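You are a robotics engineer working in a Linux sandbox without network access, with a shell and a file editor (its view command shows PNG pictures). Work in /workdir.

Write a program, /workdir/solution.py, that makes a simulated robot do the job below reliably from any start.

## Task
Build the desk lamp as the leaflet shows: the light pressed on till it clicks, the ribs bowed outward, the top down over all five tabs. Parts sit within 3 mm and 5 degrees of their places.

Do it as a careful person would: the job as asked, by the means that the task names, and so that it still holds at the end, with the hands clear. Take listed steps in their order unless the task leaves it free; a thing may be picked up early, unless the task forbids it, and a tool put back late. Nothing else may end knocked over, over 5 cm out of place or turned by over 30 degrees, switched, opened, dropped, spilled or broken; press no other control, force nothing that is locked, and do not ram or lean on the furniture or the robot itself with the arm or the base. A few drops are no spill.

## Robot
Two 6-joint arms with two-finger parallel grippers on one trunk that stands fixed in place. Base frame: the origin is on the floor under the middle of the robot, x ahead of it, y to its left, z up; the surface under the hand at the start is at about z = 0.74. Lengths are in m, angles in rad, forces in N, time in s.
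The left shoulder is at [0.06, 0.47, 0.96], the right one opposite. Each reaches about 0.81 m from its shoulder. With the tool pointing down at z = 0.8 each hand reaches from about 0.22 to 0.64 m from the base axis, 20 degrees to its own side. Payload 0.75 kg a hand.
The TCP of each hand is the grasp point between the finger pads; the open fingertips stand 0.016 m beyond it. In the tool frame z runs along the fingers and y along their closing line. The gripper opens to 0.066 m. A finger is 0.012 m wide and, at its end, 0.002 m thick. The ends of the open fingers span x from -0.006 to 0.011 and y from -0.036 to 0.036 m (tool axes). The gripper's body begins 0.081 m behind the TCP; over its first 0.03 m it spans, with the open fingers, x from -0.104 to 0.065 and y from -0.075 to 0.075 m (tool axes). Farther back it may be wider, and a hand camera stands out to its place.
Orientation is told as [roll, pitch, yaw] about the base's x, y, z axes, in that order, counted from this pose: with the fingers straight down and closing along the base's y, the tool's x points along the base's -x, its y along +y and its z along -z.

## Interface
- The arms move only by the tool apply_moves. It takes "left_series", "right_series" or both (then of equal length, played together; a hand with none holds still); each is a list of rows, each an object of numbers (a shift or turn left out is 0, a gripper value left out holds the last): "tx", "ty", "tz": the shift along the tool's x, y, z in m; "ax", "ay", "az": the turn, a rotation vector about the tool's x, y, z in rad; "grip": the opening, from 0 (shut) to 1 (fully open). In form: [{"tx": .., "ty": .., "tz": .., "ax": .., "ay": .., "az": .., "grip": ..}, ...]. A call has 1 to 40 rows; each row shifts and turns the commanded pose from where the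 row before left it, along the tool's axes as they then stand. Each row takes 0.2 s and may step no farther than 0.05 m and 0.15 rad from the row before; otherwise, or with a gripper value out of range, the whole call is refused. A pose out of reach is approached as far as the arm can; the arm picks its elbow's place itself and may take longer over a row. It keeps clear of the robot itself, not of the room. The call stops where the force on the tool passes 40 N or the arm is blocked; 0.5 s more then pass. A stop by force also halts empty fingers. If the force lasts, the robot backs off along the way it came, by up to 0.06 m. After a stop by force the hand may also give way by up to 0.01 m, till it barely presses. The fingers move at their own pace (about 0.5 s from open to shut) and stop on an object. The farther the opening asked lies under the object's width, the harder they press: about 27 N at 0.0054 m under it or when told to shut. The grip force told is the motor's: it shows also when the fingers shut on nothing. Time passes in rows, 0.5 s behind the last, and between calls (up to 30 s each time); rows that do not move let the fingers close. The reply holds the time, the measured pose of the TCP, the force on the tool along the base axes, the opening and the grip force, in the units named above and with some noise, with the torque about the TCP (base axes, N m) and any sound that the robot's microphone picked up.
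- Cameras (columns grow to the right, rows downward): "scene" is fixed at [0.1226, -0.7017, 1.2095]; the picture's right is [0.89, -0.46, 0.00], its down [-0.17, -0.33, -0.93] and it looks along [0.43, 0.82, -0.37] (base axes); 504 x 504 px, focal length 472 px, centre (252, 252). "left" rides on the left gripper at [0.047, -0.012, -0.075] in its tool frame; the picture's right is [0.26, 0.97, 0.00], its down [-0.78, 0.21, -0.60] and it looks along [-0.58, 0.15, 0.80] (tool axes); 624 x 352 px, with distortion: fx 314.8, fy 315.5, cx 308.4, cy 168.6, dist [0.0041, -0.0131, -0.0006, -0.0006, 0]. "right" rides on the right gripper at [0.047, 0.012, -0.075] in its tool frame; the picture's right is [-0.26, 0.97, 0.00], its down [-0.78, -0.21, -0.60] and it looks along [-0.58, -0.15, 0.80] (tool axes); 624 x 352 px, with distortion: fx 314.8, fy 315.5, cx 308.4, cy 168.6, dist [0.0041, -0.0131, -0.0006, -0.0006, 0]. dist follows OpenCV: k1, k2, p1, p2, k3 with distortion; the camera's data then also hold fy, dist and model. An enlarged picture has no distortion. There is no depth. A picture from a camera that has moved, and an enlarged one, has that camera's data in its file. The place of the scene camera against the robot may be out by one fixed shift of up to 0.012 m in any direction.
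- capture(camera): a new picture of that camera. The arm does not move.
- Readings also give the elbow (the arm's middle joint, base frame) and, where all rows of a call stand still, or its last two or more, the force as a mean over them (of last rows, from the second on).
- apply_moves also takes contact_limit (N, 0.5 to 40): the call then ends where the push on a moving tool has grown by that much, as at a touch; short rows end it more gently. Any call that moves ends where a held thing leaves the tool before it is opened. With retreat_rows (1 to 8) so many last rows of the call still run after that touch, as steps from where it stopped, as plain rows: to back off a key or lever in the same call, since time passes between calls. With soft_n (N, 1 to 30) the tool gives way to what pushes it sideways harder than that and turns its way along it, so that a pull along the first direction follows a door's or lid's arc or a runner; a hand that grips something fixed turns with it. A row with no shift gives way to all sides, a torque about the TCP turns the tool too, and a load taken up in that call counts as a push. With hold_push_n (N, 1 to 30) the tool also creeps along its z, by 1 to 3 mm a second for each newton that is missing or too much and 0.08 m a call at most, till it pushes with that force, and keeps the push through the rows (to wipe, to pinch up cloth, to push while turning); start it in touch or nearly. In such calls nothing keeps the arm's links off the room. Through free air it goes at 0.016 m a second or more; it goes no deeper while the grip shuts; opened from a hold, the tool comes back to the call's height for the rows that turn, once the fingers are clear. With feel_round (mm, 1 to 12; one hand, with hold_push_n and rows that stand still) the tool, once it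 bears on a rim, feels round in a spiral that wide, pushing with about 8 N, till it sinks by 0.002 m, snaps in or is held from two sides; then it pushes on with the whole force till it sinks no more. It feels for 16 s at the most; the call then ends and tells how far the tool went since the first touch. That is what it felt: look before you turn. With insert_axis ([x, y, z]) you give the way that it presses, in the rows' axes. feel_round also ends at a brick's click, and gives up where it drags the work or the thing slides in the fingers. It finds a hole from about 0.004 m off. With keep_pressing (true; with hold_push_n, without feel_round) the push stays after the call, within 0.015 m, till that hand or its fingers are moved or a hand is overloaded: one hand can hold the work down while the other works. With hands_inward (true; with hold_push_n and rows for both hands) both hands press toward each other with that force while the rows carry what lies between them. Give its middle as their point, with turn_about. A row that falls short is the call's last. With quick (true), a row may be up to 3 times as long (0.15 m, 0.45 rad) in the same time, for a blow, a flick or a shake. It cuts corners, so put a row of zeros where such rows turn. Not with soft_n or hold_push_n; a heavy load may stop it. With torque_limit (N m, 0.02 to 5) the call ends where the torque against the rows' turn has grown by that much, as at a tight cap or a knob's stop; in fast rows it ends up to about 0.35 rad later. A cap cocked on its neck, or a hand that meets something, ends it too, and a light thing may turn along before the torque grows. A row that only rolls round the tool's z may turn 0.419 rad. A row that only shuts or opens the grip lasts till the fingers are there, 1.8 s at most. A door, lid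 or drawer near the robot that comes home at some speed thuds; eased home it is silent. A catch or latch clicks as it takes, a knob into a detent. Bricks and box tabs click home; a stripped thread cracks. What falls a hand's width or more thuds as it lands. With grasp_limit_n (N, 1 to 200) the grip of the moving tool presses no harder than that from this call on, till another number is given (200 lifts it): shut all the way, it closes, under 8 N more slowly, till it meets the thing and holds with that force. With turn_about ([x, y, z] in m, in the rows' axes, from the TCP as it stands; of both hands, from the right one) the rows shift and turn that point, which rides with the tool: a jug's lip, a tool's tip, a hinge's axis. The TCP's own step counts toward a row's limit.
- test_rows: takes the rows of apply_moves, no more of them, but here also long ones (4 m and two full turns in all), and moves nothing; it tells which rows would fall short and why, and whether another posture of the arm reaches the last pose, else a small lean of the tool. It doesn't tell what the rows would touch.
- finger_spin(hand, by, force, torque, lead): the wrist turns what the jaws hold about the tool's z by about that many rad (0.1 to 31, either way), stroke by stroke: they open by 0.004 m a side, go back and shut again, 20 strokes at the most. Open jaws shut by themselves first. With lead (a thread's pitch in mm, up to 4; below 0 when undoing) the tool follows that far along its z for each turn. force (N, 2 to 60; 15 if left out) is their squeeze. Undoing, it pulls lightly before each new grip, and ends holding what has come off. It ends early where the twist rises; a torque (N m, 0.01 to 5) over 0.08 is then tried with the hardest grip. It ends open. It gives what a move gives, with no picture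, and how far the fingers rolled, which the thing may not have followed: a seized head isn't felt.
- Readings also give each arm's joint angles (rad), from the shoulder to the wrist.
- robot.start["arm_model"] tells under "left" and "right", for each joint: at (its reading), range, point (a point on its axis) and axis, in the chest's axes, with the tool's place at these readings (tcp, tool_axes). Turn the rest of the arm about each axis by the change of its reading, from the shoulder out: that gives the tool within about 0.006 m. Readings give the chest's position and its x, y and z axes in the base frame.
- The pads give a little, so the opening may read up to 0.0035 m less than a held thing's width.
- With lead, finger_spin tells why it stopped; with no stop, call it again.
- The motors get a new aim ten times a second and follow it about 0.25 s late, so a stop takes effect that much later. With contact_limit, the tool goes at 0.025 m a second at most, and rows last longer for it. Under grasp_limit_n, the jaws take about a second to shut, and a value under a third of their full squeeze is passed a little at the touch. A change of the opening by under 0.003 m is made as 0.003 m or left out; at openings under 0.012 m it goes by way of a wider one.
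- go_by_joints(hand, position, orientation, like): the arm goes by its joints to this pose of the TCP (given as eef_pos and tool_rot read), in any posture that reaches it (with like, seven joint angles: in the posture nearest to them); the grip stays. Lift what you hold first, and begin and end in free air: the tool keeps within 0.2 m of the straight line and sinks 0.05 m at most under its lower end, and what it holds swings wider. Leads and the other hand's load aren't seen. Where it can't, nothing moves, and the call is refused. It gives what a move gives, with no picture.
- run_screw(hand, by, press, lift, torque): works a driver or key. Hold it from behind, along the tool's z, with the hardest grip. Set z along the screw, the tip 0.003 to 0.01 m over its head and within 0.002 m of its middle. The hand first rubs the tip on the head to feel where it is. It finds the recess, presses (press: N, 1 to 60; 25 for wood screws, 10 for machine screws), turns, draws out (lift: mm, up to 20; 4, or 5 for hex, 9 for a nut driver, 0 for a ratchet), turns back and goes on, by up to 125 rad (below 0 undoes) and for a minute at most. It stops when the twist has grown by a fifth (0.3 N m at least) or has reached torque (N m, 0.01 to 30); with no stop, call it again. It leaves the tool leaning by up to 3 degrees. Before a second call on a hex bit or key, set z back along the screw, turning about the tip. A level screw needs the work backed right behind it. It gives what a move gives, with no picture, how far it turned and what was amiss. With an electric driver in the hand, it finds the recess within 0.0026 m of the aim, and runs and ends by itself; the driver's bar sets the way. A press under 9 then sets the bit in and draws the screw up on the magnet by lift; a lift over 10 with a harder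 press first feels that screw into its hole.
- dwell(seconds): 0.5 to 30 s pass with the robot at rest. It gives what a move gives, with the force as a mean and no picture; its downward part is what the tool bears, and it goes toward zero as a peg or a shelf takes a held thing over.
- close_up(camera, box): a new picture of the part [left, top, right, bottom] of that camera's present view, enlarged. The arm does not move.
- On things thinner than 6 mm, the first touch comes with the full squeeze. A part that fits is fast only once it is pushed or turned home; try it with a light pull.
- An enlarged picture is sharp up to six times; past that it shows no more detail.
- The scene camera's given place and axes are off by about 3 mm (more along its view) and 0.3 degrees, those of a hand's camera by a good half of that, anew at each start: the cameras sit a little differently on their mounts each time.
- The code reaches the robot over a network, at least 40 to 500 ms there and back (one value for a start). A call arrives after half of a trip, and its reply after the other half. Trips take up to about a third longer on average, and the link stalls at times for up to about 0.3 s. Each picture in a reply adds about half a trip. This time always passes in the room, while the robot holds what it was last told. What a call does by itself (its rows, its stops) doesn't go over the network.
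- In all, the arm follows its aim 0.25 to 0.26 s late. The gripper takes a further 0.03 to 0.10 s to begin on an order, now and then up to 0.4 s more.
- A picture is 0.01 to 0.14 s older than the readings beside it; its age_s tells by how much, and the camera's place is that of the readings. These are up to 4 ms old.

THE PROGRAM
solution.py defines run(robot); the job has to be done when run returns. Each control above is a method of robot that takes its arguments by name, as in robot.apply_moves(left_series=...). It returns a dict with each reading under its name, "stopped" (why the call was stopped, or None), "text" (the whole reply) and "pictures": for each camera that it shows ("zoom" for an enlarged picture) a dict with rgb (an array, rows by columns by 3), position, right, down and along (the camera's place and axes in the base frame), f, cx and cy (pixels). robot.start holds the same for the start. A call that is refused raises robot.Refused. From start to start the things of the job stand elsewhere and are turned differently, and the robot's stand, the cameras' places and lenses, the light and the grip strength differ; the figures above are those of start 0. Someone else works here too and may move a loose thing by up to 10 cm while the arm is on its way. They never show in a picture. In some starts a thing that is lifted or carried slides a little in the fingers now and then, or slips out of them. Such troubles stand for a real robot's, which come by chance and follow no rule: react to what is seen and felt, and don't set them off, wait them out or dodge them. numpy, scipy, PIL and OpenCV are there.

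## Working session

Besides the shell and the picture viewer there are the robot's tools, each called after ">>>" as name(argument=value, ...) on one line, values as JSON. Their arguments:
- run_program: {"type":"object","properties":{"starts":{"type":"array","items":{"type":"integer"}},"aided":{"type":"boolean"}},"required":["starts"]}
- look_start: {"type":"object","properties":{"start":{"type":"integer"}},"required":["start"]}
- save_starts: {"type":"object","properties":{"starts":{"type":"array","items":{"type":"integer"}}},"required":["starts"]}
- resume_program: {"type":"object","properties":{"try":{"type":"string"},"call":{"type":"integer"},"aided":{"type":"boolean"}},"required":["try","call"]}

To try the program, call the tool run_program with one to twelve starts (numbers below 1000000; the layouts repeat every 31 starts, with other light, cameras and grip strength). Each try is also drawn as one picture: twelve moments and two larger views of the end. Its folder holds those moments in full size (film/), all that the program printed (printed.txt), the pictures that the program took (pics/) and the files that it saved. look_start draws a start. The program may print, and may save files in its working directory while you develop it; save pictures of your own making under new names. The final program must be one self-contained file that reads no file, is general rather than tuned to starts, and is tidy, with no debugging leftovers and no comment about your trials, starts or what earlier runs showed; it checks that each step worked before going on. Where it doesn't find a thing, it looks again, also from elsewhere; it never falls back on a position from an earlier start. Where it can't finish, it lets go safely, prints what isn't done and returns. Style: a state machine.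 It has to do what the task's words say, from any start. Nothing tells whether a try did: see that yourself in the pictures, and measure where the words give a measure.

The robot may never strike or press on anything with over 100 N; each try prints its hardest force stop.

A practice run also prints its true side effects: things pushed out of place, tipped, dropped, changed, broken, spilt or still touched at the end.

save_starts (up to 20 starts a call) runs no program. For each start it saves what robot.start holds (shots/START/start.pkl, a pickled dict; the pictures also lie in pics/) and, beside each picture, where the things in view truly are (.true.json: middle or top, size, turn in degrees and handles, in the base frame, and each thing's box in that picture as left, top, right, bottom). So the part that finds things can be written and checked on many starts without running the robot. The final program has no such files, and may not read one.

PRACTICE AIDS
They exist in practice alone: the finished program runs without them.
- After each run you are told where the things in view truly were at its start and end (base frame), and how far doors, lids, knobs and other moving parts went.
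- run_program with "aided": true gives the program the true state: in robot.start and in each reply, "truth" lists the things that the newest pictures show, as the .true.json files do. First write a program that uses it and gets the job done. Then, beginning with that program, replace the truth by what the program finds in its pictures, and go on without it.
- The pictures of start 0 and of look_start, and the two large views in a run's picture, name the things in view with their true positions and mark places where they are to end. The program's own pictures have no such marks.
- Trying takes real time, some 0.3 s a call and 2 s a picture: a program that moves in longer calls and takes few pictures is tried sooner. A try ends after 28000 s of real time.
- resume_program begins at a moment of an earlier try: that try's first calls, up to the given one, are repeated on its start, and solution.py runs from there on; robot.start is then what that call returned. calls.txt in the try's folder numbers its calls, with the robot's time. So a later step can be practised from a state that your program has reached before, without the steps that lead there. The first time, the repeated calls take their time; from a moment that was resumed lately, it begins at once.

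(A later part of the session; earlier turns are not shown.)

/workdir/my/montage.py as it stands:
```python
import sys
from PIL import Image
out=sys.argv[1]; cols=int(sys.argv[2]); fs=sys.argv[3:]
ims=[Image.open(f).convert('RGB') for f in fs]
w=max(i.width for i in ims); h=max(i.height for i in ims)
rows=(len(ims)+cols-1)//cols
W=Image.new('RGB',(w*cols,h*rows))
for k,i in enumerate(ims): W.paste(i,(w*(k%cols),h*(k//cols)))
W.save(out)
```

```bash
cd /workdir; cat $(ls -d runs/* | tail -1)/printed.txt
```

```text
/workdir/runs/005_start0 True 2
zero real 0.81 t 0.9 [0.3422, 0.0923, 1.0329] [0.017, 0.01, -0.002] [0.5, -1.9, 0.4] [0.93, 0.419, 0.0, 1.077, -0.002, 1.667, 0.927] None []
time_s: 0.9
left_eef_pos: [0.3422, 0.0923, 1.0329]
left_tool_rot: [0.017, 0.01, -0.002]
left_wrist_force: [0.5, -1.9, 0.4]
left_mean force: [0.51, -0.63, 0.41]
left_moment: [0.02, 0.02, 0.0]
left_grip_width: 0.066
left_gripper_force: 0.1
left_joint angles: [0.93, 0.419, 0.0, 1.077, -0.002, 1.667, 0.927]
left_elbow: [0.1651, 0.3289, 1.2099]
right_eef_pos: [0.3961, -0.2457, 1.0149]
right_tool_rot: [-0.012, 0.017, 0.005]
right_wrist_force: [-0.1, -0.4, -0.6]
right_mean force: [-0.2, 0.31, -0.37]
right_moment: [0.02, -0.01, -0.01]
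right_grip_width: 0.066
right_gripper_force: 0.1
right_joint angles: [0.59, 0.173, 0.0, 1.503, 0.0, 1.489, 0.583]
right_elbow: [0.151, -0.409, 1.245]
left joints allow a turn about the tool's z of: [3.84, -2.094]
chest position: [-0.0, 0.0, 0.9599]
chest axes: [[1.0, 0.0, 0.0], [0.0, 1.0, 0.0], [0.0, 0.0, 1.0]]
dict_keys(['stopped', 'text', 'time_s', 'left_eef_pos', 'left_tool_rot', 'left_wrist_force', 'left_mean force', 'left_moment', 'left_grip_width', 'left_gripper_force', 'left_joint angles', 'left_elbow', 'right_eef_pos', 'right_tool_rot', 'right_wrist_force', 'right_mean force', 'right_moment', 'right_grip_width', 'right_gripper_force', 'right_joint angles', 'right_elbow', "left joints allow a turn about the tool's z of", 'chest position', 'chest axes', 'pictures'])
zero real 0.81 t 2.2 [0.3422, 0.0924, 1.0329] [0.017, 0.01, -0.002] [0.1, -0.5, -0.2] [0.93, 0.419, 0.0, 1.077, -0.002, 1.667, 0.927] None []
down real 0.93 t 3.7 [0.3416, 0.0934, 0.9592] [0.007, 0.002, -0.002] [-0.2, 0.4, 1.4] [0.93, 0.417, 0.0, 1.325, -0.002, 1.407, 0.927] None []
x+1 real 0.77 t 4.6 [0.3412, 0.0936, 0.9582] [0.009, 0.002, -0.002] [0.9, -0.7, 1.1] [0.93, 0.417, 0.0, 1.328, -0.002, 1.405, 0.927] None []
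x+1 real 0.73 t 5.5 [0.3413, 0.0935, 0.9577] [0.009, 0.002, -0.002] [1.1, -1.4, 1.2] [0.93, 0.419, 0.0, 1.328, -0.002, 1.403, 0.927] None []
x+1 real 1.20 t 6.3 [0.3408, 0.0939, 0.957] [0.01, 0.003, 0.0] [1.3, -1.0, -0.1] [0.93, 0.419, 0.0, 1.332, -0.003, 1.403, 0.93] None []
x+1 real 0.70 t 7.2 [0.3401, 0.0942, 0.9558] [0.012, 0.005, -0.002] [1.0, -1.5, 0.9] [0.932, 0.419, 0.0, 1.335, -0.003, 1.401, 0.93] None []
x+1 real 0.71 t 8.2 [0.3389, 0.0945, 0.9543] [0.014, 0.007, -0.002] [1.7, -1.0, 1.0] [0.932, 0.419, 0.0, 1.34, -0.003, 1.398, 0.932] None []
x+1 real 0.82 t 9.1 [0.3377, 0.0939, 0.9539] [0.016, 0.007, -0.002] [1.7, -0.7, 0.6] [0.935, 0.417, 0.0, 1.342, -0.003, 1.398, 0.934] None []
x-1 real 0.73 t 10.0 [0.3375, 0.0941, 0.9538] [0.016, 0.007, -0.002] [1.1, -0.1, -1.0] [0.935, 0.417, 0.0, 1.342, -0.003, 1.4, 0.934] None []
x-1 real 0.77 t 10.9 [0.3373, 0.0943, 0.9539] [0.017, 0.008, -0.002] [0.1, 0.8, 0.2] [0.937, 0.419, 0.0, 1.342, -0.003, 1.401, 0.934] None []
x-1 real 1.02 t 11.8 [0.3372, 0.0944, 0.9539] [0.017, 0.008, -0.002] [-0.6, 1.7, -1.0] [0.937, 0.419, 0.0, 1.342, -0.003, 1.403, 0.935] None []
x-1 real 0.66 t 12.6 [0.3372, 0.0942, 0.9542] [0.019, 0.009, -0.002] [-1.6, 1.3, -0.3] [0.937, 0.419, 0.0, 1.34, -0.003, 1.403, 0.935] None []
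x-1 real 0.76 t 13.6 [0.3374, 0.0941, 0.9544] [0.017, 0.009, -0.002] [-2.1, 1.9, -0.6] [0.937, 0.419, 0.0, 1.34, -0.003, 1.403, 0.935] None []
x-1 real 0.68 t 14.5 [0.3379, 0.0933, 0.9547] [0.016, 0.007, -0.003] [-2.6, 3.1, -0.5] [0.937, 0.421, 0.0, 1.335, -0.003, 1.405, 0.934] None []
x-1 real 0.59 t 15.4 [0.338, 0.0932, 0.9548] [0.016, 0.007, -0.003] [-2.5, 1.5, -0.4] [0.935, 0.421, 0.0, 1.335, -0.003, 1.405, 0.932] None []
x-1 real 0.61 t 16.2 [0.3388, 0.0937, 0.9547] [0.018, 0.009, -0.005] [-2.6, 3.7, -1.0] [0.934, 0.422, 0.0, 1.333, -0.003, 1.405, 0.929] None []
y+1 real 1.21 t 17.1 [0.339, 0.0937, 0.9547] [0.016, 0.007, -0.005] [-2.6, 2.3, 0.2] [0.934, 0.422, 0.0, 1.333, -0.003, 1.405, 0.929] None []
y+1 real 0.70 t 18.0 [0.3396, 0.0942, 0.9548] [0.016, 0.007, -0.005] [-0.5, 2.0, 0.3] [0.932, 0.422, 0.0, 1.333, -0.003, 1.405, 0.929] None []
y+1 real 0.73 t 19.0 [0.3403, 0.0943, 0.9544] [0.014, 0.007, -0.005] [-0.5, -2.0, -0.6] [0.932, 0.422, 0.0, 1.335, -0.003, 1.401, 0.927] None []
y+1 real 0.79 t 19.9 [0.341, 0.0948, 0.9542] [0.014, 0.007, -0.003] [0.7, -0.9, -0.4] [0.93, 0.422, 0.0, 1.335, -0.003, 1.4, 0.925] None []
y+1 real 0.62 t 20.8 [0.3406, 0.0956, 0.9531] [0.017, 0.009, -0.004] [-0.1, -1.4, 1.0] [0.929, 0.422, 0.0, 1.339, -0.003, 1.4, 0.925] None []
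y+1 real 0.72 t 21.7 [0.3405, 0.0966, 0.9517] [0.019, 0.01, -0.004] [1.9, -2.4, 0.9] [0.929, 0.422, 0.0, 1.344, -0.003, 1.398, 0.923] None []
y-1 real 1.18 t 22.6 [0.3412, 0.0968, 0.9519] [0.019, 0.01, -0.004] [0.8, -1.7, 0.9] [0.927, 0.422, 0.0, 1.344, -0.003, 1.398, 0.923] None []
y-1 real 0.73 t 23.5 [0.3411, 0.097, 0.9519] [0.021, 0.01, -0.004] [0.3, -0.1, 0.0] [0.927, 0.421, 0.0, 1.344, -0.003, 1.4, 0.923] None []
y-1 real 0.82 t 24.6 [0.3408, 0.0974, 0.9518] [0.023, 0.012, -0.003] [-1.3, 1.7, -0.3] [0.927, 0.421, 0.0, 1.344, -0.003, 1.403, 0.923] None []
y-1 real 0.75 t 25.5 [0.3411, 0.097, 0.952] [0.021, 0.011, -0.004] [-2.6, 2.8, -1.0] [0.927, 0.422, 0.0, 1.342, -0.003, 1.401, 0.923] None []
y-1 real 0.83 t 26.5 [0.3415, 0.0966, 0.9535] [0.019, 0.009, -0.004] [-1.2, 1.1, -0.4] [0.927, 0.422, 0.0, 1.337, -0.003, 1.403, 0.923] None []
y-1 real 0.74 t 27.4 [0.3424, 0.0954, 0.9548] [0.017, 0.007, -0.004] [-2.1, 2.9, -1.4] [0.927, 0.424, 0.0, 1.33, -0.003, 1.407, 0.923] None []
z-2 real 1.23 t 28.3 [0.3425, 0.0953, 0.9563] [0.017, 0.009, -0.004] [-2.8, 3.6, -0.2] [0.927, 0.424, 0.0, 1.325, -0.003, 1.412, 0.923] None []
z-2 real 0.64 t 29.2 [0.3426, 0.0951, 0.9583] [0.017, 0.009, -0.004] [-1.6, 2.2, 0.0] [0.927, 0.424, 0.0, 1.316, -0.003, 1.421, 0.923] None []
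z-2 real 0.64 t 30.1 [0.3421, 0.0954, 0.9582] [0.021, 0.01, -0.003] [-0.9, 2.6, -0.1] [0.927, 0.424, 0.0, 1.316, -0.003, 1.424, 0.923] None []
z-2 real 0.65 t 31.1 [0.3425, 0.0951, 0.9603] [0.021, 0.01, -0.003] [-0.3, 1.8, -1.5] [0.927, 0.424, 0.0, 1.309, -0.003, 1.431, 0.923] None []
z-2 real 0.65 t 32.0 [0.3424, 0.0953, 0.9605] [0.023, 0.012, -0.003] [-1.6, 0.0, -0.9] [0.927, 0.426, 0.0, 1.307, -0.003, 1.435, 0.923] None []
z-2 real 0.68 t 32.9 [0.342, 0.0956, 0.9621] [0.024, 0.014, -0.003] [-1.3, 1.9, -1.2] [0.927, 0.426, 0.0, 1.302, -0.003, 1.442, 0.923] None []
z+2 real 1.11 t 33.9 [0.3422, 0.0949, 0.9637] [0.021, 0.014, -0.003] [-1.7, 2.3, -0.5] [0.927, 0.426, 0.0, 1.299, -0.002, 1.443, 0.923] None []
z+2 real 0.78 t 34.8 [0.3431, 0.0936, 0.9635] [0.015, 0.009, -0.004] [0.5, 0.5, 0.3] [0.927, 0.426, 0.0, 1.299, -0.002, 1.436, 0.923] None []
z+2 real 0.63 t 35.7 [0.3436, 0.0928, 0.9632] [0.01, 0.007, -0.004] [0.4, -0.6, 1.9] [0.927, 0.426, 0.0, 1.299, -0.002, 1.431, 0.923] None []
z+2 real 0.63 t 36.6 [0.3434, 0.093, 0.9616] [0.01, 0.007, -0.004] [0.4, -0.8, 0.8] [0.927, 0.426, 0.0, 1.306, -0.002, 1.424, 0.923] None []
z+2 real 0.66 t 37.5 [0.3431, 0.0933, 0.959] [0.01, 0.007, -0.004] [0.0, -0.9, 0.9] [0.927, 0.426, 0.0, 1.312, -0.002, 1.417, 0.923] None []
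z+2 real 0.70 t 38.4 [0.3436, 0.0927, 0.9585] [0.009, 0.005, -0.004] [-0.1, -0.1, 0.3] [0.927, 0.426, 0.0, 1.312, -0.002, 1.412, 0.923] None []
dwell real 1.99 t 41.1 [0.3436, 0.0929, 0.9579] [0.01, 0.005, -0.004] [-0.3, -0.4, 0.9] [0.927, 0.428, 0.0, 1.314, 0.0, 1.412, 0.923] None []
cap 1.069213628768921 taken dict_keys(['stopped', 'text', 'taken', 'pictures'])
zoom 2.300529956817627 1.75 times; it has an f, cx and cy of its own {'position': array([0.2957, 0.0801, 1.0337]), 'right': array([-0.2528,  0.9674,  0.0108]), 'down': array([0.7806, 0.1974, 0.5931]), 'along': array([ 0.5717,  0.1584, -0.805 ]), 'f': 552.4, 'cx': 326.5, 'cy': 207.4, 'age_s': 0.023, 'rgb': (350, 624, 3)}
zoom 1.176023006439209 2.08 times; it has an f, cx and cy of its own {'position': array([0.2957, 0.0802, 1.0336]), 'right': array([-0.2528,  0.9674,  0.0109]), 'down': array([0.7806, 0.1974, 0.5931]), 'along': array([ 0.5716,  0.1585, -0.8051]), 'f': 654.6, 'cx': 433.3, 'cy': 213.5, 'age_s': 0.034, 'rgb': (350, 624, 3)}
zoom 1.070984125137329 0.98 times; it has an f, cx and cy of its own {'position': array([0.2957, 0.0802, 1.0336]), 'right': array([-0.2529,  0.9674,  0.0111]), 'down': array([0.7807, 0.1973, 0.593 ]), 'along': array([ 0.5715,  0.1586, -0.8051]), 'f': 307.5, 'cx': 307.4, 'cy': 167.0, 'age_s': 0.035, 'rgb': (350, 624, 3)}
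test 0.39903783798217773 {'stopped': None, 'text': 'left hand would fall short: row 1 (row 1: the arm is stretched; short by 0.153 m and 0.0 rad; no clear posture reaches the last pose from here)', 'left hand would fall short': 'row 1 (row 1: the arm is stretched; short by 0.153 m and 0.0 rad; no clear posture reaches the last pose from here)', 'pictures': {}}
gbj real 1.03 t 43.7 [0.4011, 0.1993, 0.9873] [0.028, 0.012, 0.497] [2.6, -2.8, 0.6] [0.67, 0.297, 0.0, 1.415, 0.0, 1.459, 1.166] None []
time_s: 43.7
left_eef_pos: [0.4011, 0.1993, 0.9873]
left_tool_rot: [0.028, 0.012, 0.497]
left_wrist_force: [2.6, -2.8, 0.6]
left_moment: [-0.01, 0.02, -0.03]
left_grip_width: 0.066
left_gripper_force: 0.1
left_joint angles: [0.67, 0.297, 0.0, 1.415, 0.0, 1.459, 1.166]
left_elbow: [0.173, 0.38, 1.229]
right_eef_pos: [0.3964, -0.246, 1.0151]
right_tool_rot: [-0.012, 0.017, 0.005]
right_wrist_force: [0.7, 0.8, -0.6]
right_moment: [0.02, -0.06, -0.03]
right_grip_width: 0.066
right_gripper_force: 0.0
right_joint angles: [0.588, 0.173, 0.0, 1.501, 0.0, 1.491, 0.581]
right_elbow: [0.1518, -0.4089, 1.2451]
chest position: [-0.0, 0.0, 0.9599]
chest axes: [[1.0, 0.0, 0.0], [0.0, 1.0, 0.0], [0.0, 0.0, 1.0]]
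```

```bash
mkdir -p /workdir/dev; cd /workdir/dev; cat > lib0.py <<'E'
import numpy as np, cv2, pickle, time
from scipy.spatial.transform import Rotation as Rot
R0=np.diag([-1.,1.,-1.])
def pose(R=np.eye(3),p=(0,0,0)):
    T=np.eye(4); T[:3,:3]=R; T[:3,3]=p; return T
def inv(T):
    return pose(T[:3,:3].T,-T[:3,:3].T@T[:3,3])
def rot(v): return cv2.Rodrigues(np.asarray(v,float))[0]
def rotvec(R): return Rot.from_matrix(R).as_rotvec()
def Rz(a): return rot([0,0,a])
def Ry(a): return rot([0,a,0])
def Rx(a): return rot([a,0,0])
def from_rpy(p,rpy): return pose(Rot.from_euler('xyz',rpy).as_matrix()@R0,p)
def to_rpy(T): return Rot.from_matrix(T[:3,:3]@R0).as_euler('xyz')
def ortho(M):
    u,s,v=np.linalg.svd(M); return u@v
def unit(v): v=np.asarray(v,float); return v/np.linalg.norm(v)
def apply(T,P): return np.asarray(P,float)@T[:3,:3].T+T[:3,3]
J6=[0,1,3,4,5,6]
class Kin:
    def __init__(s,start,hand):
        m=start['arm_model'][hand]
        C=pose(ortho(np.array(start['chest axes']).T),start['chest position'])
        C=pose(np.eye(3),[0,0,0.96])
        s.q0=np.array(m['at'])[J6]; s.range=np.array(m['range'])[J6]
        s.pt=apply(C,np.array(m['point'])[J6]); s.ax=np.array([unit(a) for a in np.array(m['axis'])[J6]])@C[:3,:3].T
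        s.T0=C@pose(ortho(np.array(m['tool_axes']).T),m['tcp'])
    def chain(s,q):
        T=np.eye(4); P=[];A=[]
        for p,a,d in zip(s.pt,s.ax,q-s.q0):
            P.append(apply(T,p)); A.append(T[:3,:3]@a)
            R=rot(a*d); T=T@pose(R,p-R@p)
        return T@s.T0,np.array(P),np.array(A)
    def fk(s,q): return s.chain(q)[0]
    def jac(s,q):
        T,P,A=s.chain(q)
        return T,np.vstack([np.cross(A,T[:3,3]-P).T,A.T])
    def ik(s,T,q,n=40):
        q=np.array(q,float)
        for i in range(n):
            F,J=s.jac(q)
            e=np.r_[T[:3,3]-F[:3,3],rotvec(T[:3,:3]@F[:3,:3].T)]
            if np.abs(e).max()<1e-6: return q,True
            d=J.T@np.linalg.solve(J@J.T+1e-6*np.eye(6),e)
            q+=d*min(1,0.4/np.abs(d).max())
        return q,False
class Cam:
    def __init__(s,p):
        s.rgb=p['rgb']; s.f=p['f']; s.fy=p.get('fy',p['f']); s.cx=p['cx']; s.cy=p['cy']
        s.dist=np.array(p.get('dist',np.zeros(5)),float)
        s.T=pose(ortho(np.c_[p['right'],p['down'],p['along']]),p['position'])
    def proj_c(s,X):
        x=X[...,0]/X[...,2]; y=X[...,1]/X[...,2]
        k1,k2,p1,p2,k3=s.dist; r2=x*x+y*y; g=1+r2*(k1+r2*(k2+r2*k3))
        return np.stack([s.f*(x*g+2*p1*x*y+p2*(r2+2*x*x))+s.cx, s.fy*(y*g+p1*(r2+2*y*y)+2*p2*x*y)+s.cy],-1)
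    def proj(s,P,T=None): return s.proj_c(apply(inv(s.T if T is None else T),P))
    def ray_c(s,uv):
        uv=np.asarray(uv,float)
        x=(uv[...,0]-s.cx)/s.f; y=(uv[...,1]-s.cy)/s.fy
        d=np.stack([x,y,np.ones_like(x)],-1)
        if s.dist.any():
            for _ in range(3):
                e=s.proj_c(d)-uv; d[...,0]-=e[...,0]/s.f; d[...,1]-=e[...,1]/s.fy
        return d
    def hit(s,uv,z,T=None):
        T=s.T if T is None else T
        d=s.ray_c(uv)@T[:3,:3].T
        return T[:3,3]+d*((z-T[2,3])/d[...,2])[...,None]
class Bot:
    def __init__(s,robot):
        s.r=robot; s.last=robot.start
        m=robot.start if 'arm_model' in robot.start else pickle.load(open('/workdir/shots/0/start.pkl','rb'))
        s.kin={h:Kin(m,h) for h in ('left','right')}
        s.cmd={h:s.T(h) for h in ('left','right')}
        s.log=[]
        m=pickle.load(open('/workdir/shots/0/start.pkl','rb'))
        s.mount={h:inv(from_rpy(m[h+'_eef_pos'],m[h+'_tool_rot']))@Cam(m['pictures'][h]).T for h in ('left','right')}
    def T(s,h): return from_rpy(s.last[h+'_eef_pos'],s.last[h+'_tool_rot'])
    def q(s,h): return np.array(s.last[h+'_joint angles'])[J6]
    def take(s,r,tag=''):
        s.last=r; s.log.append((tag,{k:v for k,v in r.items() if k!='pictures'},{h:s.cmd[h].copy() for h in s.cmd}))
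        if r['stopped']: print('STOPPED',r['stopped'])
        return r
    def jump(s,h,T,like=None):
        k={} if like is None else {'like':[float(x) for x in np.insert(like,2,0)]}
        r=s.r.go_by_joints(hand=h,position=[float(x) for x in T[:3,3]],orientation=[float(x) for x in to_rpy(T)],**k)
        s.cmd[h]=T.copy(); return s.take(r,'jump')
    def rows(s,h,path,grip=None):
        out=[]; T=s.cmd[h]
        for P in path:
            D=inv(T)@P; v=rotvec(D[:3,:3])
            row=dict(zip(['tx','ty','tz','ax','ay','az'],[float(x) for x in np.r_[D[:3,3],v]]))
            if grip is not None: row['grip']=grip
            out.append(row); T=P
        return out
    def line(s,A,B,step=0.03,turn=0.12):
        v=rotvec(A[:3,:3].T@B[:3,:3]); d=B[:3,3]-A[:3,3]
        n=max(1,int(np.ceil(max(np.linalg.norm(d)/step,np.linalg.norm(v)/turn))))
        return [pose(A[:3,:3]@rot(v*k/n),A[:3,3]+d*k/n) for k in range(1,n+1)]
    def play(s,h,path,grip=None,tag='play',**k):
        for i in range(0,len(path),40):
            rows=s.rows(h,path[i:i+40],grip)
            r=s.r.apply_moves(**{h+'_series':rows},**k); s.cmd[h]=path[i:i+40][-1].copy(); s.take(r,tag)
        return r
    def move(s,h,T,step=0.03,turn=0.12,grip=None,**k):
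        return s.play(h,s.line(s.cmd[h],T,step,turn),grip,**k)
    def grip(s,h,g,**k): return s.play(h,[s.cmd[h]],g,**k)
    def snap(s,h,box=None,tag=''):
        r=s.r.capture(camera=h) if box is None else s.r.close_up(camera=h,box=[int(round(b)) for b in box])
        p=r['pictures'][h if box is None else 'zoom']
        s.log.append(('pic',dict(p,hand=h,tag=tag,truth=r.get('truth')),{k:v for k,v in s.last.items() if k!='pictures'},{h:s.cmd[h].copy() for h in s.cmd}))
        return Cam(p)
    def save(s): pickle.dump(s.log,open('log.pkl','wb'))
    def look_pose(s,h,target,dist,yaw,tilt):
        """tool pose whose camera looks at target from dist; tilt = tool pitch outward"""
        R=Rz(yaw)@Ry(-tilt)@R0
        M=s.mount[h]; al=R@M[:3,2]
        return pose(R,np.array(target)-al*dist-R@M[:3,3])
E
cd /workdir; cat > solution.py <<'E'
import sys; sys.path.insert(0,'/workdir/dev')
from lib0 import *
def run(robot):
    b=Bot(robot)
    th={t['name']:t for t in robot.start['truth']}
    c=np.array(th['lamp base']['centre']); c[2]=0.762
    raw={h:Cam(robot.start['pictures'][h]) for h in ('left','right')}
    def zoom(h,P,half,tag):
        C=b.T(h)@b.mount[h]; uv=raw[h].proj(P,C); d=np.linalg.norm(C[:3,3]-P); w=raw[h].f*half/d
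        return b.snap(h,[max(0,uv[0]-w),max(0,uv[1]-w),min(624,uv[0]+w),min(352,uv[1]+w)],tag)
    try:
        for h,views in (('left',[(0.27,0,-0.3),(0.27,-0.7,-0.3),(0.27,-1.4,-0.3),(0.27,-2.2,-0.2),(0.27,-1.4,0),(0.27,-0.7,0),(0.27,-0.7,0.4),(0.27,0,0),(0.27,0.7,0),(0.27,0.7,-0.3),(0.27,1.4,-0.2),(0.35,0,-0.3),(0.22,-0.7,-0.3),(0.22,0,-0.1)]),('right',[(0.3,1.0,0.2),(0.3,1.0,0.5),(0.3,0.6,0.2),(0.3,1.5,0.1),(0.25,1.0,0.3)])):
            for d,yaw,tilt in views:
                T=b.look_pose(h,c,d,yaw,tilt)
                T=b.look_pose(h,c+T[:3,:3]@b.mount[h][:3,1]*d*0.15,d,yaw,tilt)
                try: b.jump(h,T)
                except robot.Refused as e: print(h,d,yaw,tilt,e); continue
                zoom(h,c,0.1,'base')
            if h=='left': b.jump(h,from_rpy([0.35,0.4,1.05],[0,0,0]))
    finally: b.save()
E
```

```text
(no output)
```

>>> run_program(starts=[0,22], aided=true)

```text
start 0: the program ran to its end; ended at 36 s after 38 calls; force stops 0; side effects: none; picture: runs/006_start0/film.png
truly, at the start (base frame, m): lamp base middle [0.426, 0.095, 0.756], turned -87.0 degrees; shade tube middle [0.576, 0.069, 0.795], turned -148.0 degrees; plywood rib middle [0.513, -0.091, 0.816], turned 161.0 degrees; plywood rib middle [0.499, -0.135, 0.816], turned 161.0 degrees; plywood rib middle [0.484, -0.179, 0.816], turned 161.0 degrees; plywood rib middle [0.469, -0.222, 0.816], turned 161.0 degrees; plywood rib middle [0.455, -0.266, 0.816], turned 161.0 degrees; lamp top middle [0.641, 0.318, 0.753], turned 76.0 degrees; puck light middle [0.574, 0.173, 0.753], turned 45.0 degrees; slotted block middle [0.491, -0.181, 0.75], turned -109.0 degrees
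truly, at the end (base frame, m): lamp base middle [0.426, 0.095, 0.756], turned -87.0 degrees; shade tube middle [0.576, 0.069, 0.795], turned -148.0 degrees; plywood rib middle [0.513, -0.091, 0.816], turned 161.0 degrees; plywood rib middle [0.499, -0.135, 0.816], turned 161.0 degrees; plywood rib middle [0.484, -0.179, 0.816], turned 161.0 degrees; plywood rib middle [0.469, -0.222, 0.816], turned 161.0 degrees; plywood rib middle [0.455, -0.266, 0.816], turned 161.0 degrees; lamp top middle [0.641, 0.318, 0.753], turned 76.0 degrees; puck light middle [0.574, 0.173, 0.753], turned 45.0 degrees; slotted block middle [0.491, -0.181, 0.75], turned -109.0 degrees
left 0.35 0 -0.3 it found no way there; nothing moved

start 22: the program ran to its end; ended at 31 s after 38 calls; force stops 0; side effects: none; picture: runs/006_start22/film.png
truly, at the start (base frame, m): lamp base middle [0.417, 0.065, 0.756], turned 82.0 degrees; shade tube middle [0.607, 0.067, 0.795], turned 0.0 degrees; plywood rib middle [0.455, -0.093, 0.816], turned 158.0 degrees; plywood rib middle [0.438, -0.136, 0.816], turned 158.0 degrees; plywood rib middle [0.421, -0.178, 0.816], turned 158.0 degrees; plywood rib middle [0.404, -0.221, 0.816], turned 158.0 degrees; plywood rib middle [0.387, -0.264, 0.816], turned 158.0 degrees; lamp top middle [0.353, 0.364, 0.753], turned 128.0 degrees; puck light middle [0.491, 0.194, 0.753], turned -93.0 degrees; slotted block middle [0.427, -0.181, 0.75], turned -112.0 degrees
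truly, at the end (base frame, m): lamp base middle [0.417, 0.065, 0.756], turned 82.0 degrees; shade tube middle [0.607, 0.067, 0.795], turned 0.0 degrees; plywood rib middle [0.455, -0.093, 0.816], turned 158.0 degrees; plywood rib middle [0.438, -0.136, 0.816], turned 158.0 degrees; plywood rib middle [0.421, -0.178, 0.816], turned 158.0 degrees; plywood rib middle [0.404, -0.221, 0.816], turned 158.0 degrees; plywood rib middle [0.387, -0.264, 0.816], turned 158.0 degrees; lamp top middle [0.353, 0.364, 0.753], turned 128.0 degrees; puck light middle [0.491, 0.194, 0.753], turned -93.0 degrees; slotted block middle [0.427, -0.181, 0.75], turned -112.0 degrees
left 0.35 0 -0.3 it found no way there; nothing moved
```

```bash
cd /workdir; ls -la --time-style=full-iso runs/00[67]*/; D=$(ls -d runs/* | tail -2 | head -1); cat $D/calls.txt | head -50;  python3 my/montage.py my/m.png 3 $(ls $D/pics/*zoom.png | head -15)
```

```text
runs/006_start0/:
total 12496
drwxr-xr-x 4 agent agent     4096 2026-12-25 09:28:35.472125145 +0000 .
drwxr-xr-x 7 agent agent     4096 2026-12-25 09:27:31.388125145 +0000 ..
-rw-r--r-- 1 agent agent      760 1970-01-01 00:00:00.000000000 +0000 calls.txt
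drwxr-xr-x 2 agent agent     4096 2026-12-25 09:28:35.456125145 +0000 film
-rw-r--r-- 1 agent agent   862698 1970-01-01 00:00:00.000000000 +0000 film.png
-rw-r--r-- 1 agent agent 11902178 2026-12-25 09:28:27.408125145 +0000 log.pkl
drwxr-xr-x 2 agent agent     4096 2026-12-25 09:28:27.188349855 +0000 pics
-rw-r--r-- 1 agent agent       54 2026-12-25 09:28:07.636125145 +0000 printed.txt
-rw-r--r-- 1 agent agent     1231 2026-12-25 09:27:31.183297700 +0000 solution.py

runs/006_start22/:
total 12508
drwxr-xr-x 4 agent agent     4096 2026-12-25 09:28:36.592125145 +0000 .
drwxr-xr-x 7 agent agent     4096 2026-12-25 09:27:31.388125145 +0000 ..
-rw-r--r-- 1 agent agent      758 1970-01-01 00:00:00.000000000 +0000 calls.txt
drwxr-xr-x 2 agent agent     4096 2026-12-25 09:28:36.572125145 +0000 film
-rw-r--r-- 1 agent agent   870857 1970-01-01 00:00:00.000000000 +0000 film.png
-rw-r--r-- 1 agent agent 11905178 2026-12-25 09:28:28.416125145 +0000 log.pkl
drwxr-xr-x 2 agent agent     4096 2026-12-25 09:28:28.385188189 +0000 pics
-rw-r--r-- 1 agent agent       54 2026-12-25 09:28:06.248125145 +0000 printed.txt
-rw-r--r-- 1 agent agent     1231 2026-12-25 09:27:31.395008122 +0000 solution.py
1 1.4 s go_by_joints
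2 1.6 s close_up
3 3.1 s go_by_joints
4 3.3 s close_up
5 4.7 s go_by_joints
6 4.9 s close_up
7 6.5 s go_by_joints
8 6.7 s close_up
9 8.3 s go_by_joints
10 8.5 s close_up
11 10.1 s go_by_joints
12 10.3 s close_up
13 12.2 s go_by_joints
14 12.3 s close_up
15 14.3 s go_by_joints
16 14.5 s close_up
17 16.0 s go_by_joints
18 16.2 s close_up
19 17.6 s go_by_joints
20 17.8 s close_up
21 19.4 s go_by_joints
22 19.6 s close_up
23 22.4 s go_by_joints
24 22.6 s close_up
25 24.1 s go_by_joints
26 24.3 s close_up
27 26.3 s go_by_joints
28 27.7 s go_by_joints
29 27.9 s close_up
30 29.6 s go_by_joints
31 29.9 s close_up
32 31.8 s go_by_joints
33 32.0 s close_up
34 33.9 s go_by_joints
35 34.1 s close_up
36 35.7 s go_by_joints
37 35.9 s close_up
```

View /workdir/my/m.png

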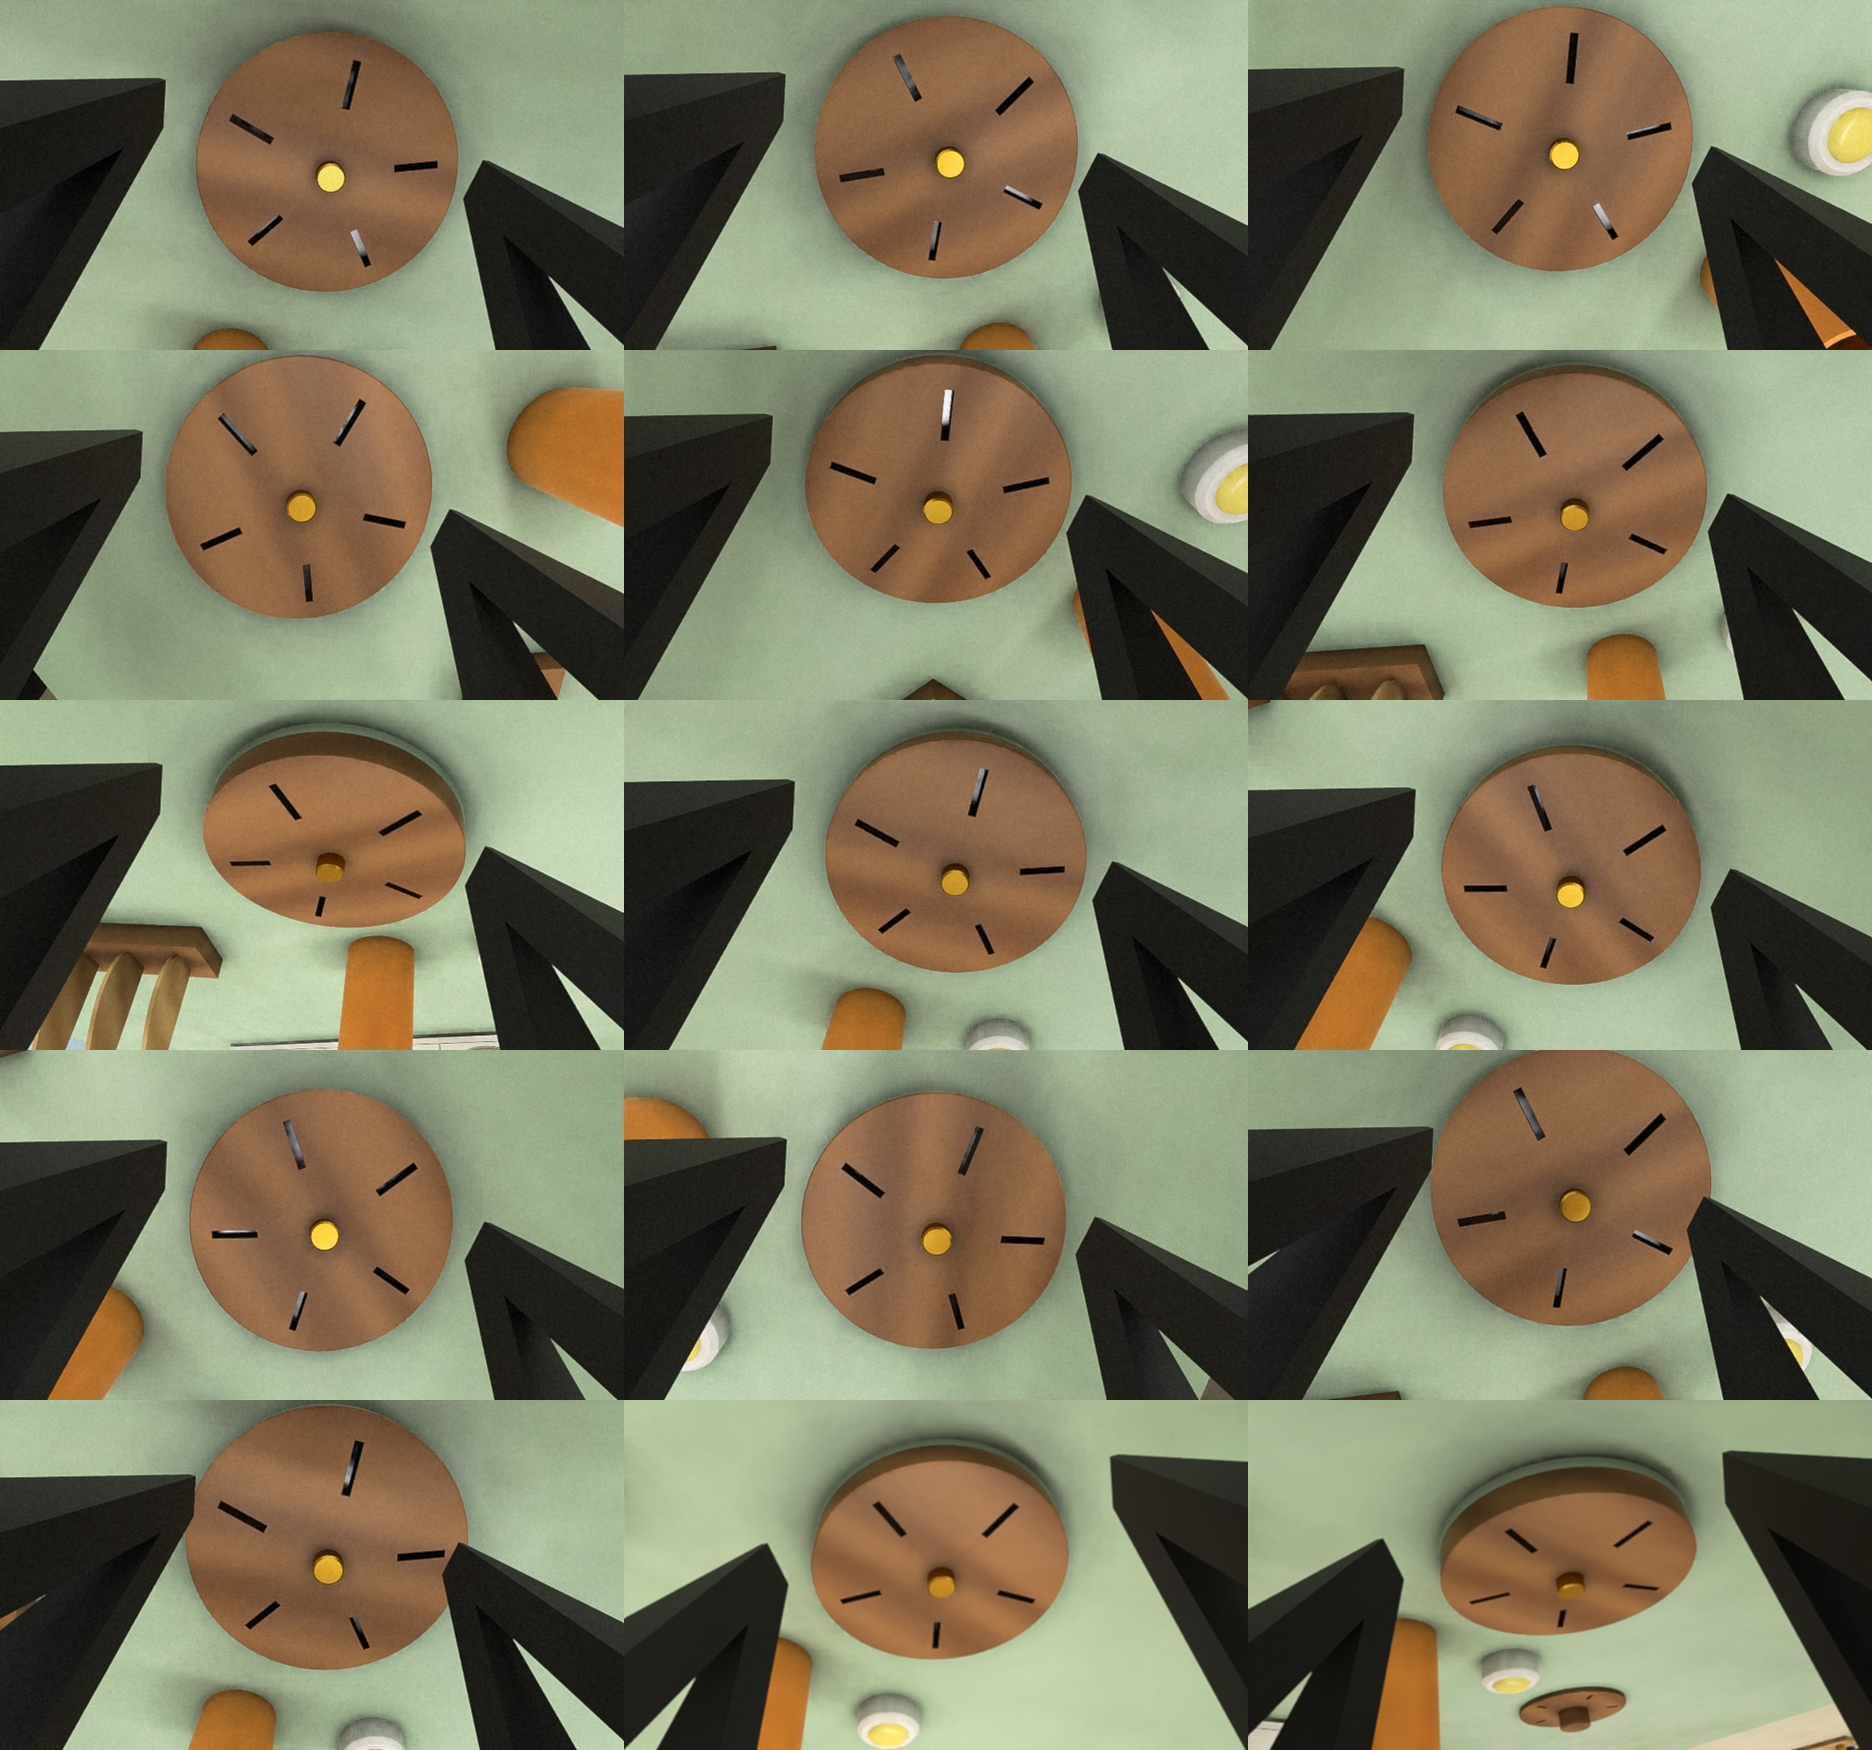

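```bash
cd /workdir/dev; cat > vis0.py <<'E'
from lib0 import *
from scipy.optimize import least_squares
from scipy import ndimage as ndi
def sample(img,uv):
    m=uv.reshape(-1,1,2).astype(np.float32)
    n=len(m); out=[]
    for i in range(0,n,30000):
        out.append(cv2.remap(img,m[i:i+30000,:,0]-0.5,m[i:i+30000,:,1]-0.5,cv2.INTER_LINEAR,borderMode=cv2.BORDER_REPLICATE)[:,0])
    o=np.concatenate(out)
    return o.reshape(uv.shape[:-1]+img.shape[2:])
def exp6(x): return pose(rot(x[3:]),x[:3])
def base_model(rin=0.037,rout=0.061,w=0.0044,R=0.072):
    P=[];N=[];K=[]
    for k in range(5):
        M=Rz(k*2*np.pi/5)
        for r in np.linspace(0.040,0.058,10):
            for s in (-1,1): P.append(M@[r,s*w/2,0]); N.append(M@[0,-s,0]); K.append(0)
        for y in (-0.0008,0,0.0008):
            P.append(M@[rin,y,0]); N.append(M@[1,0,0]); K.append(1)
            P.append(M@[rout,y,0]); N.append(M@[-1,0,0]); K.append(2)
    for a in np.arange(120)*2*np.pi/120:
        n=np.array([np.cos(a),np.sin(a),0]); P.append(R*n); N.append(n); K.append(3)
    return np.array(P),np.array(N),np.array(K)
def search(img,uv,n,rng):
    t=np.arange(-rng,rng+0.01,0.5)
    pr=sample(img,uv[:,None,:]+t[None,:,None]*n[:,None,:])
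    g=-ndi.gaussian_filter1d(pr,1.6,axis=1,order=1,mode='nearest')*2
    i=np.clip(g.argmax(1),1,len(t)-2); r=np.arange(len(i))
    a,b,c=g[r,i-1],g[r,i],g[r,i+1]
    d=np.clip(0.5*(a-c)/np.minimum(a-2*b+c,-1e-9),-1,1)
    return t[i]+d*0.5,b
def init_base(cam):
    im=cv2.GaussianBlur(cam.rgb.astype(np.float32),(0,0),1)
    red=(im[...,0]-im[...,1])/(im.sum(2)+20)
    m=(red>0.05).astype(np.uint8)
    n,l,st,ce=cv2.connectedComponentsWithStats(m)
    k=1+np.argmax(st[1:,4]*np.exp(-((ce[1:,0]-312)/150)**2)); mm=l==k
    holes=ndi.binary_fill_holes(mm)&~mm
    n,l,st,ce=cv2.connectedComponentsWithStats(holes.astype(np.uint8))
    ce=ce[1:]+0.5; a=st[1:,4]; el=[]
    for j in range(1,n):
        yx=np.argwhere(l==j); ev=np.linalg.eigvalsh(np.cov(yx.T)) if len(yx)>10 else [1,1]; el.append(ev[1]/ev[0])
    ok=(np.array(el)>4)&(a>25); ce=ce[ok]
    if len(ce)!=5: return None
    X=cam.hit(ce,0.762); c=X.mean(0); ang=np.arctan2(*(X-c)[:,1::-1].T); o=np.argsort(ang)
    yaw=np.angle(np.exp(5j*ang).sum())/5
    return pose(Rz(yaw),c)
def fit_base(cam,Tw,model):
    P,N,K=model
    T=inv(cam.T)@Tw
    im=cam.rgb.astype(np.float32); ch=im[...,0]-im[...,2]*0.5-im[...,1]*0.5
    for rng in (8,6,4,3,2.5,2.5):
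        X=apply(T,P); uv=cam.proj_c(X)
        tan=np.cross([0,0,1],N); d=cam.proj_c(apply(T,P+tan*1e-4))-uv; n=np.c_[d[:,1],-d[:,0]]; n/=np.linalg.norm(n,axis=1)[:,None]
        n*=np.sign(((cam.proj_c(apply(T,P+N*1e-4))-uv)*n).sum(1))[:,None]
        off,s=search(ch,uv,n,rng)
        eye=inv(T)[:3,3]; facing=((eye-P)*N).sum(1)>0
        ok=(s>3)&(uv>4).all(1)&(uv<np.array(ch.shape[::-1])-4).all(1)&~((K==3)&facing)
        tgt=uv+n*off[:,None]
        f=lambda x:(((cam.proj_c(apply(T@exp6(x),P))-tgt)*n).sum(1))[ok]
        r=least_squares(f,np.zeros(6),loss='soft_l1',f_scale=0.3 if rng<5 else 2); T=T@exp6(r.x)
    return T,(tgt[ok],n[ok],ok),r.fun
E
cat > an1.py <<'E'
from vis0 import *
import sys
np.set_printoptions(precision=4,suppress=True,linewidth=200)
obs=[]
for run in ['006_start0','006_start22']:
  log=pickle.load(open(f'/workdir/runs/{run}/log.pkl','rb'))
  for e in log:
    if e[0]!='pic': continue
    cam=Cam(e[1]); T0=init_base(cam)
    if T0 is None: print('no init'); continue
    T,o,res=fit_base(cam,T0,base_model())
    obs.append((cam,T,o,e,run)); print(e[1]['hand'],len(res),np.median(np.abs(res)))
def f(x):
    out=[]
    P,N,K=base_model(*x[:3],0.072)
    for i,(cam,T,(tgt,n,ok),e,run) in enumerate(obs):
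        out.append(((cam.proj_c(apply(T@exp6(x[3+6*i:9+6*i]),P[ok]))-tgt)*n).sum(1))
    return np.concatenate(out)
r=least_squares(f,np.r_[0.037,0.061,0.0044,np.zeros(6*len(obs))],loss='soft_l1',f_scale=0.3,max_nfev=15,x_scale=1e-3)
print(r.x[:3]*1000,np.median(np.abs(r.fun)))
E
python3 an1.py
```

```text
no init
no init
no init
no init
no init
no init
no init
no init
no init
no init
no init
no init
no init
no init
no init
no init
no init
no init
no init
left 250 0.12708160551129882
left 237 0.1460964056639787
no init
no init
no init
no init
no init
no init
left 250 0.14525457545160667
no init
left 244 0.1416824082915231
no init
no init
no init
no init
no init
no init
[36.2027 60.3643  4.1371] 0.0897466347905847
```

```bash
cd /workdir/dev; python3 - <<'E'
import re
s=open('vis0.py').read()
s=s.replace("m=(red>0.05).astype(np.uint8)","m=((red>0.05)&(im[...,0]-im[...,1]>12)).astype(np.uint8)")
s=s.replace("""    if len(ce)!=5: return None
    X=cam.hit(ce,0.762); c=X.mean(0); ang=np.arctan2(*(X-c)[:,1::-1].T); o=np.argsort(ang)""","""    if len(ce)<4: print(len(ce),el,a); return None
    X=cam.hit(ce,0.762); s=np.linalg.lstsq(np.c_[2*X[:,:2],np.ones(len(X))],(X[:,:2]**2).sum(1),rcond=None)[0]; c=np.r_[s[:2],0.762]; ang=np.arctan2(*(X-c)[:,1::-1].T); o=np.argsort(ang)""")
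open('vis0.py','w').write(s)
E
cat >> an1.py <<'E'
import json
mod=base_model(*r.x[:3]); out=[]
for cam,T,o,e,run in obs:
    T,o,res=fit_base(cam,cam.T@T,mod)
    th=[t for t in json.load(open('/workdir/shots/%s/pics/000_scene.true.json'%run.split('start')[1]))['things'] if t['name']=='lamp base'][0]
    W=cam.T@T; yaw=np.arctan2(W[1,0],W[0,0]); y0=np.radians(th['yaw']); y0+=np.round((yaw-y0)/(2*np.pi/5))*2*np.pi/5
    B=pose(Rz(y0),th['centre'][:2]+[0.762])
    C=B@inv(T)
    h=e[1]['hand']; Tr=from_rpy(e[2][h+'_eef_pos'],e[2][h+'_tool_rot']); M=inv(Tr)@cam.T; Tt=C@inv(M)
    q=np.array(e[2][h+'_joint angles'])[J6]
    print(run,h[0],'dTCP',np.round((Tt[:3,3]-Tr[:3,3])*1000,1),'drot',np.round(np.degrees(rotvec(Tt[:3,:3]@Tr[:3,:3].T)),2),'q',q,'%.2f'%np.median(np.abs(res)))
    out.append((run,h,q,Tr,Tt,e[3][h],M))
pickle.dump(out,open('an1.pkl','wb'))
E
python3 an1.py
```

```text
left 250 0.2017210204644746
left 250 0.19079365819961314
left 250 0.18208163950082745
left 250 0.20020561719159374
left 214 0.27018605744527935
left 212 0.37023291749620024
3 [np.float64(97.67575167594833), np.float64(128.3118782069606), 1.0, np.float64(21.295046970339)] [157 147   5  52]
no init
left 213 0.36896403269340455
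left 213 0.3312948969567833
left 250 0.20399720647922212
left 233 0.2678079265832079
left 230 0.21001566767764118
left 219 0.3345593922462534
right 204 0.46006923632347646
0 [1.0, np.float64(120.77326018779331), 1.0, np.float64(24.820237211614117)] [ 2 23  1 25]
no init
right 204 0.44322240469020446
right 206 0.49398059811455364
3 [np.float64(261.64954460833854), np.float64(157.42259843304504), np.float64(48.332377872631625)] [101 100  33]
no init
left 250 0.16215027819552463
left 250 0.12912675776392277
left 237 0.14544687070240142
left 216 0.30954233398387504
left 199 0.36650124429824515
left 213 0.3403029768818727
left 203 0.25990401695848614
left 215 0.3421018450508525
left 215 0.37691021444172107
left 250 0.14402331593029577
left 245 0.2453420691961055
left 244 0.1415717021067343
left 233 0.25620369429401085
2 [np.float64(73.71743198147426), np.float64(223.01944163873722), np.float64(148.8768227521519), np.float64(163.81081850612432), 1.0] [176 109  18  24   6]
no init
1 [np.float64(63.998520806993675)] [115]
no init
right 204 0.43030171258407857
right 206 0.4190099871268196
2 [np.float64(68.13257515659348), np.float64(368.78817715971263)] [178  85]
no init
[36.2933 60.3961  3.9186] 0.11463063027846027
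006_start0 l dTCP [  7.9 -12.1  -6.4] drot [-1.05 -2.17 20.01] q [0.78  0.862 0.668 0.211 1.85  0.817] 0.12
006_start0 l dTCP [  2.2 -16.4  -7.3] drot [-1.04 -2.45 19.6 ] q [0.822 0.859 0.689 0.044 1.922 0.145] 0.14
006_start0 l dTCP [ -4.4 -16.5  -7. ] drot [-1.24 -2.51 19.07] q [ 0.86   0.763  0.885 -0.152  1.792 -0.538] 0.13
006_start0 l dTCP [-13.7  -9.2  -4.8] drot [-1.55 -2.37 19.01] q [ 0.808  0.59   1.182 -0.199  1.45  -1.361] 0.11
006_start0 l dTCP [-18.6 -21.6  -4.5] drot [-1.41 -2.28 19.47] q [ 0.745  0.407  1.501 -0.003  1.269 -0.667] 0.14
006_start0 l dTCP [ -6.3 -30.9  -4.1] drot [-1.58 -2.15 19.51] q [0.853 0.403 1.51  0.    1.264 0.152] 0.12
006_start0 l dTCP [  9.5 -28.9  -4. ] drot [-1.82 -1.97 19.44] q [ 0.932  0.515  1.306 -0.003  1.344  0.934] 0.12
006_start0 l dTCP [ 21.  -16.2  -3.8] drot [-1.78 -2.01 19.51] q [0.934 0.742 0.909 0.    1.518 1.628] 0.11
006_start0 l dTCP [ 8.8 -4.2 -5.1] drot [-1.05 -1.88 20.28] q [0.731 0.763 0.855 0.29  1.593 1.44 ] 0.12
006_start0 l dTCP [11.8  1.9 -3.7] drot [-1.25 -1.91 19.92] q [0.77  0.754 0.899 0.173 1.419 2.149] 0.13
006_start0 l dTCP [  1.7 -12.9  -7.1] drot [-1.11 -2.44 19.57] q [0.81  0.899 0.763 0.035 1.803 0.127] 0.12
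006_start0 l dTCP [  6.9 -17.1  -4.9] drot [-1.43 -2.17 19.64] q [0.838 0.693 1.166 0.075 1.389 0.817] 0.14
006_start0 r dTCP [ 36.6 -28.8  -1.5] drot [ 0.36  0.44 17.43] q [ 1.047  0.578  1.196 -0.007  1.201  0.054] 0.13
006_start0 r dTCP [ 23.9 -38.8  -1.5] drot [ 0.26  0.31 17.44] q [ 1.155  0.698  0.99  -0.105  1.309  0.567] 0.16
006_start0 r dTCP [38.7 -8.4 -1. ] drot [ 0.49  0.55 17.52] q [ 0.925  0.77   0.808  0.049  1.508 -0.572] 0.19
006_start22 l dTCP [ 4.5  4.  -1. ] drot [-1.81  3.56 14.81] q [0.829 1.025 0.361 0.234 1.984 0.894] 0.09
006_start22 l dTCP [ 0.4  0.4 -0.7] drot [-1.94  4.24 15.24] q [0.873 1.04  0.34  0.059 2.089 0.202] 0.09
006_start22 l dTCP [-6.7 -2.2 -3.1] drot [-1.47  4.68 16.48] q [ 0.909  0.874  0.684 -0.145  1.892 -0.508] 0.10
006_start22 l dTCP [-15.9   4.4  -5.5] drot [-1.4   4.62 17.  ] q [ 0.859  0.654  1.072 -0.192  1.503 -1.321] 0.13
006_start22 l dTCP [-21.6  -9.4  -3.4] drot [-1.7   3.67 17.03] q [ 0.803  0.454  1.428 -0.002  1.293 -0.609] 0.10
006_start22 l dTCP [ -9.7 -17.3  -3.8] drot [-1.16  3.7  16.96] q [ 0.913  0.456  1.421 -0.002  1.302  0.208] 0.10
006_start22 l dTCP [-14.9 -27.2  -6.4] drot [ 0.97  2.73 18.78] q [ 0.997  0.157  2.084 -0.22   0.559  0.464] 0.12
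006_start22 l dTCP [  7.2 -15.4  -3.3] drot [-0.45  3.78 16.69] q [0.99  0.588 1.182 0.    1.393 0.977] 0.12
006_start22 l dTCP [17.9 -2.5 -3.1] drot [-0.4   3.94 15.85] q [0.986 0.85  0.712 0.    1.604 1.674] 0.12
006_start22 l dTCP [5.1 8.8 0.4] drot [-2.02  2.94 15.25] q [0.78  0.843 0.707 0.291 1.635 1.506] 0.09
006_start22 l dTCP [ 8.1 12.7 -2.2] drot [-1.07  3.52 15.53] q [0.822 0.838 0.749 0.162 1.475 2.211] 0.12
006_start22 l dTCP [ 0.1  2.1 -0.6] drot [-2.04  4.3  15.8 ] q [0.857 1.03  0.508 0.052 1.922 0.178] 0.11
006_start22 l dTCP [ 3.1 -4.2 -2. ] drot [-1.2   3.67 16.59] q [0.89  0.761 1.047 0.073 1.436 0.876] 0.16
006_start22 r dTCP [ 20.1 -33.3   0.8] drot [ 1.82  1.32 16.35] q [ 1.147  0.567  1.213 -0.106  1.216  0.571] 0.20
006_start22 r dTCP [32.3 -6.3 -0. ] drot [ 1.92  1.18 16.35] q [ 0.904  0.623  1.065  0.052  1.396 -0.6  ] 0.17
```

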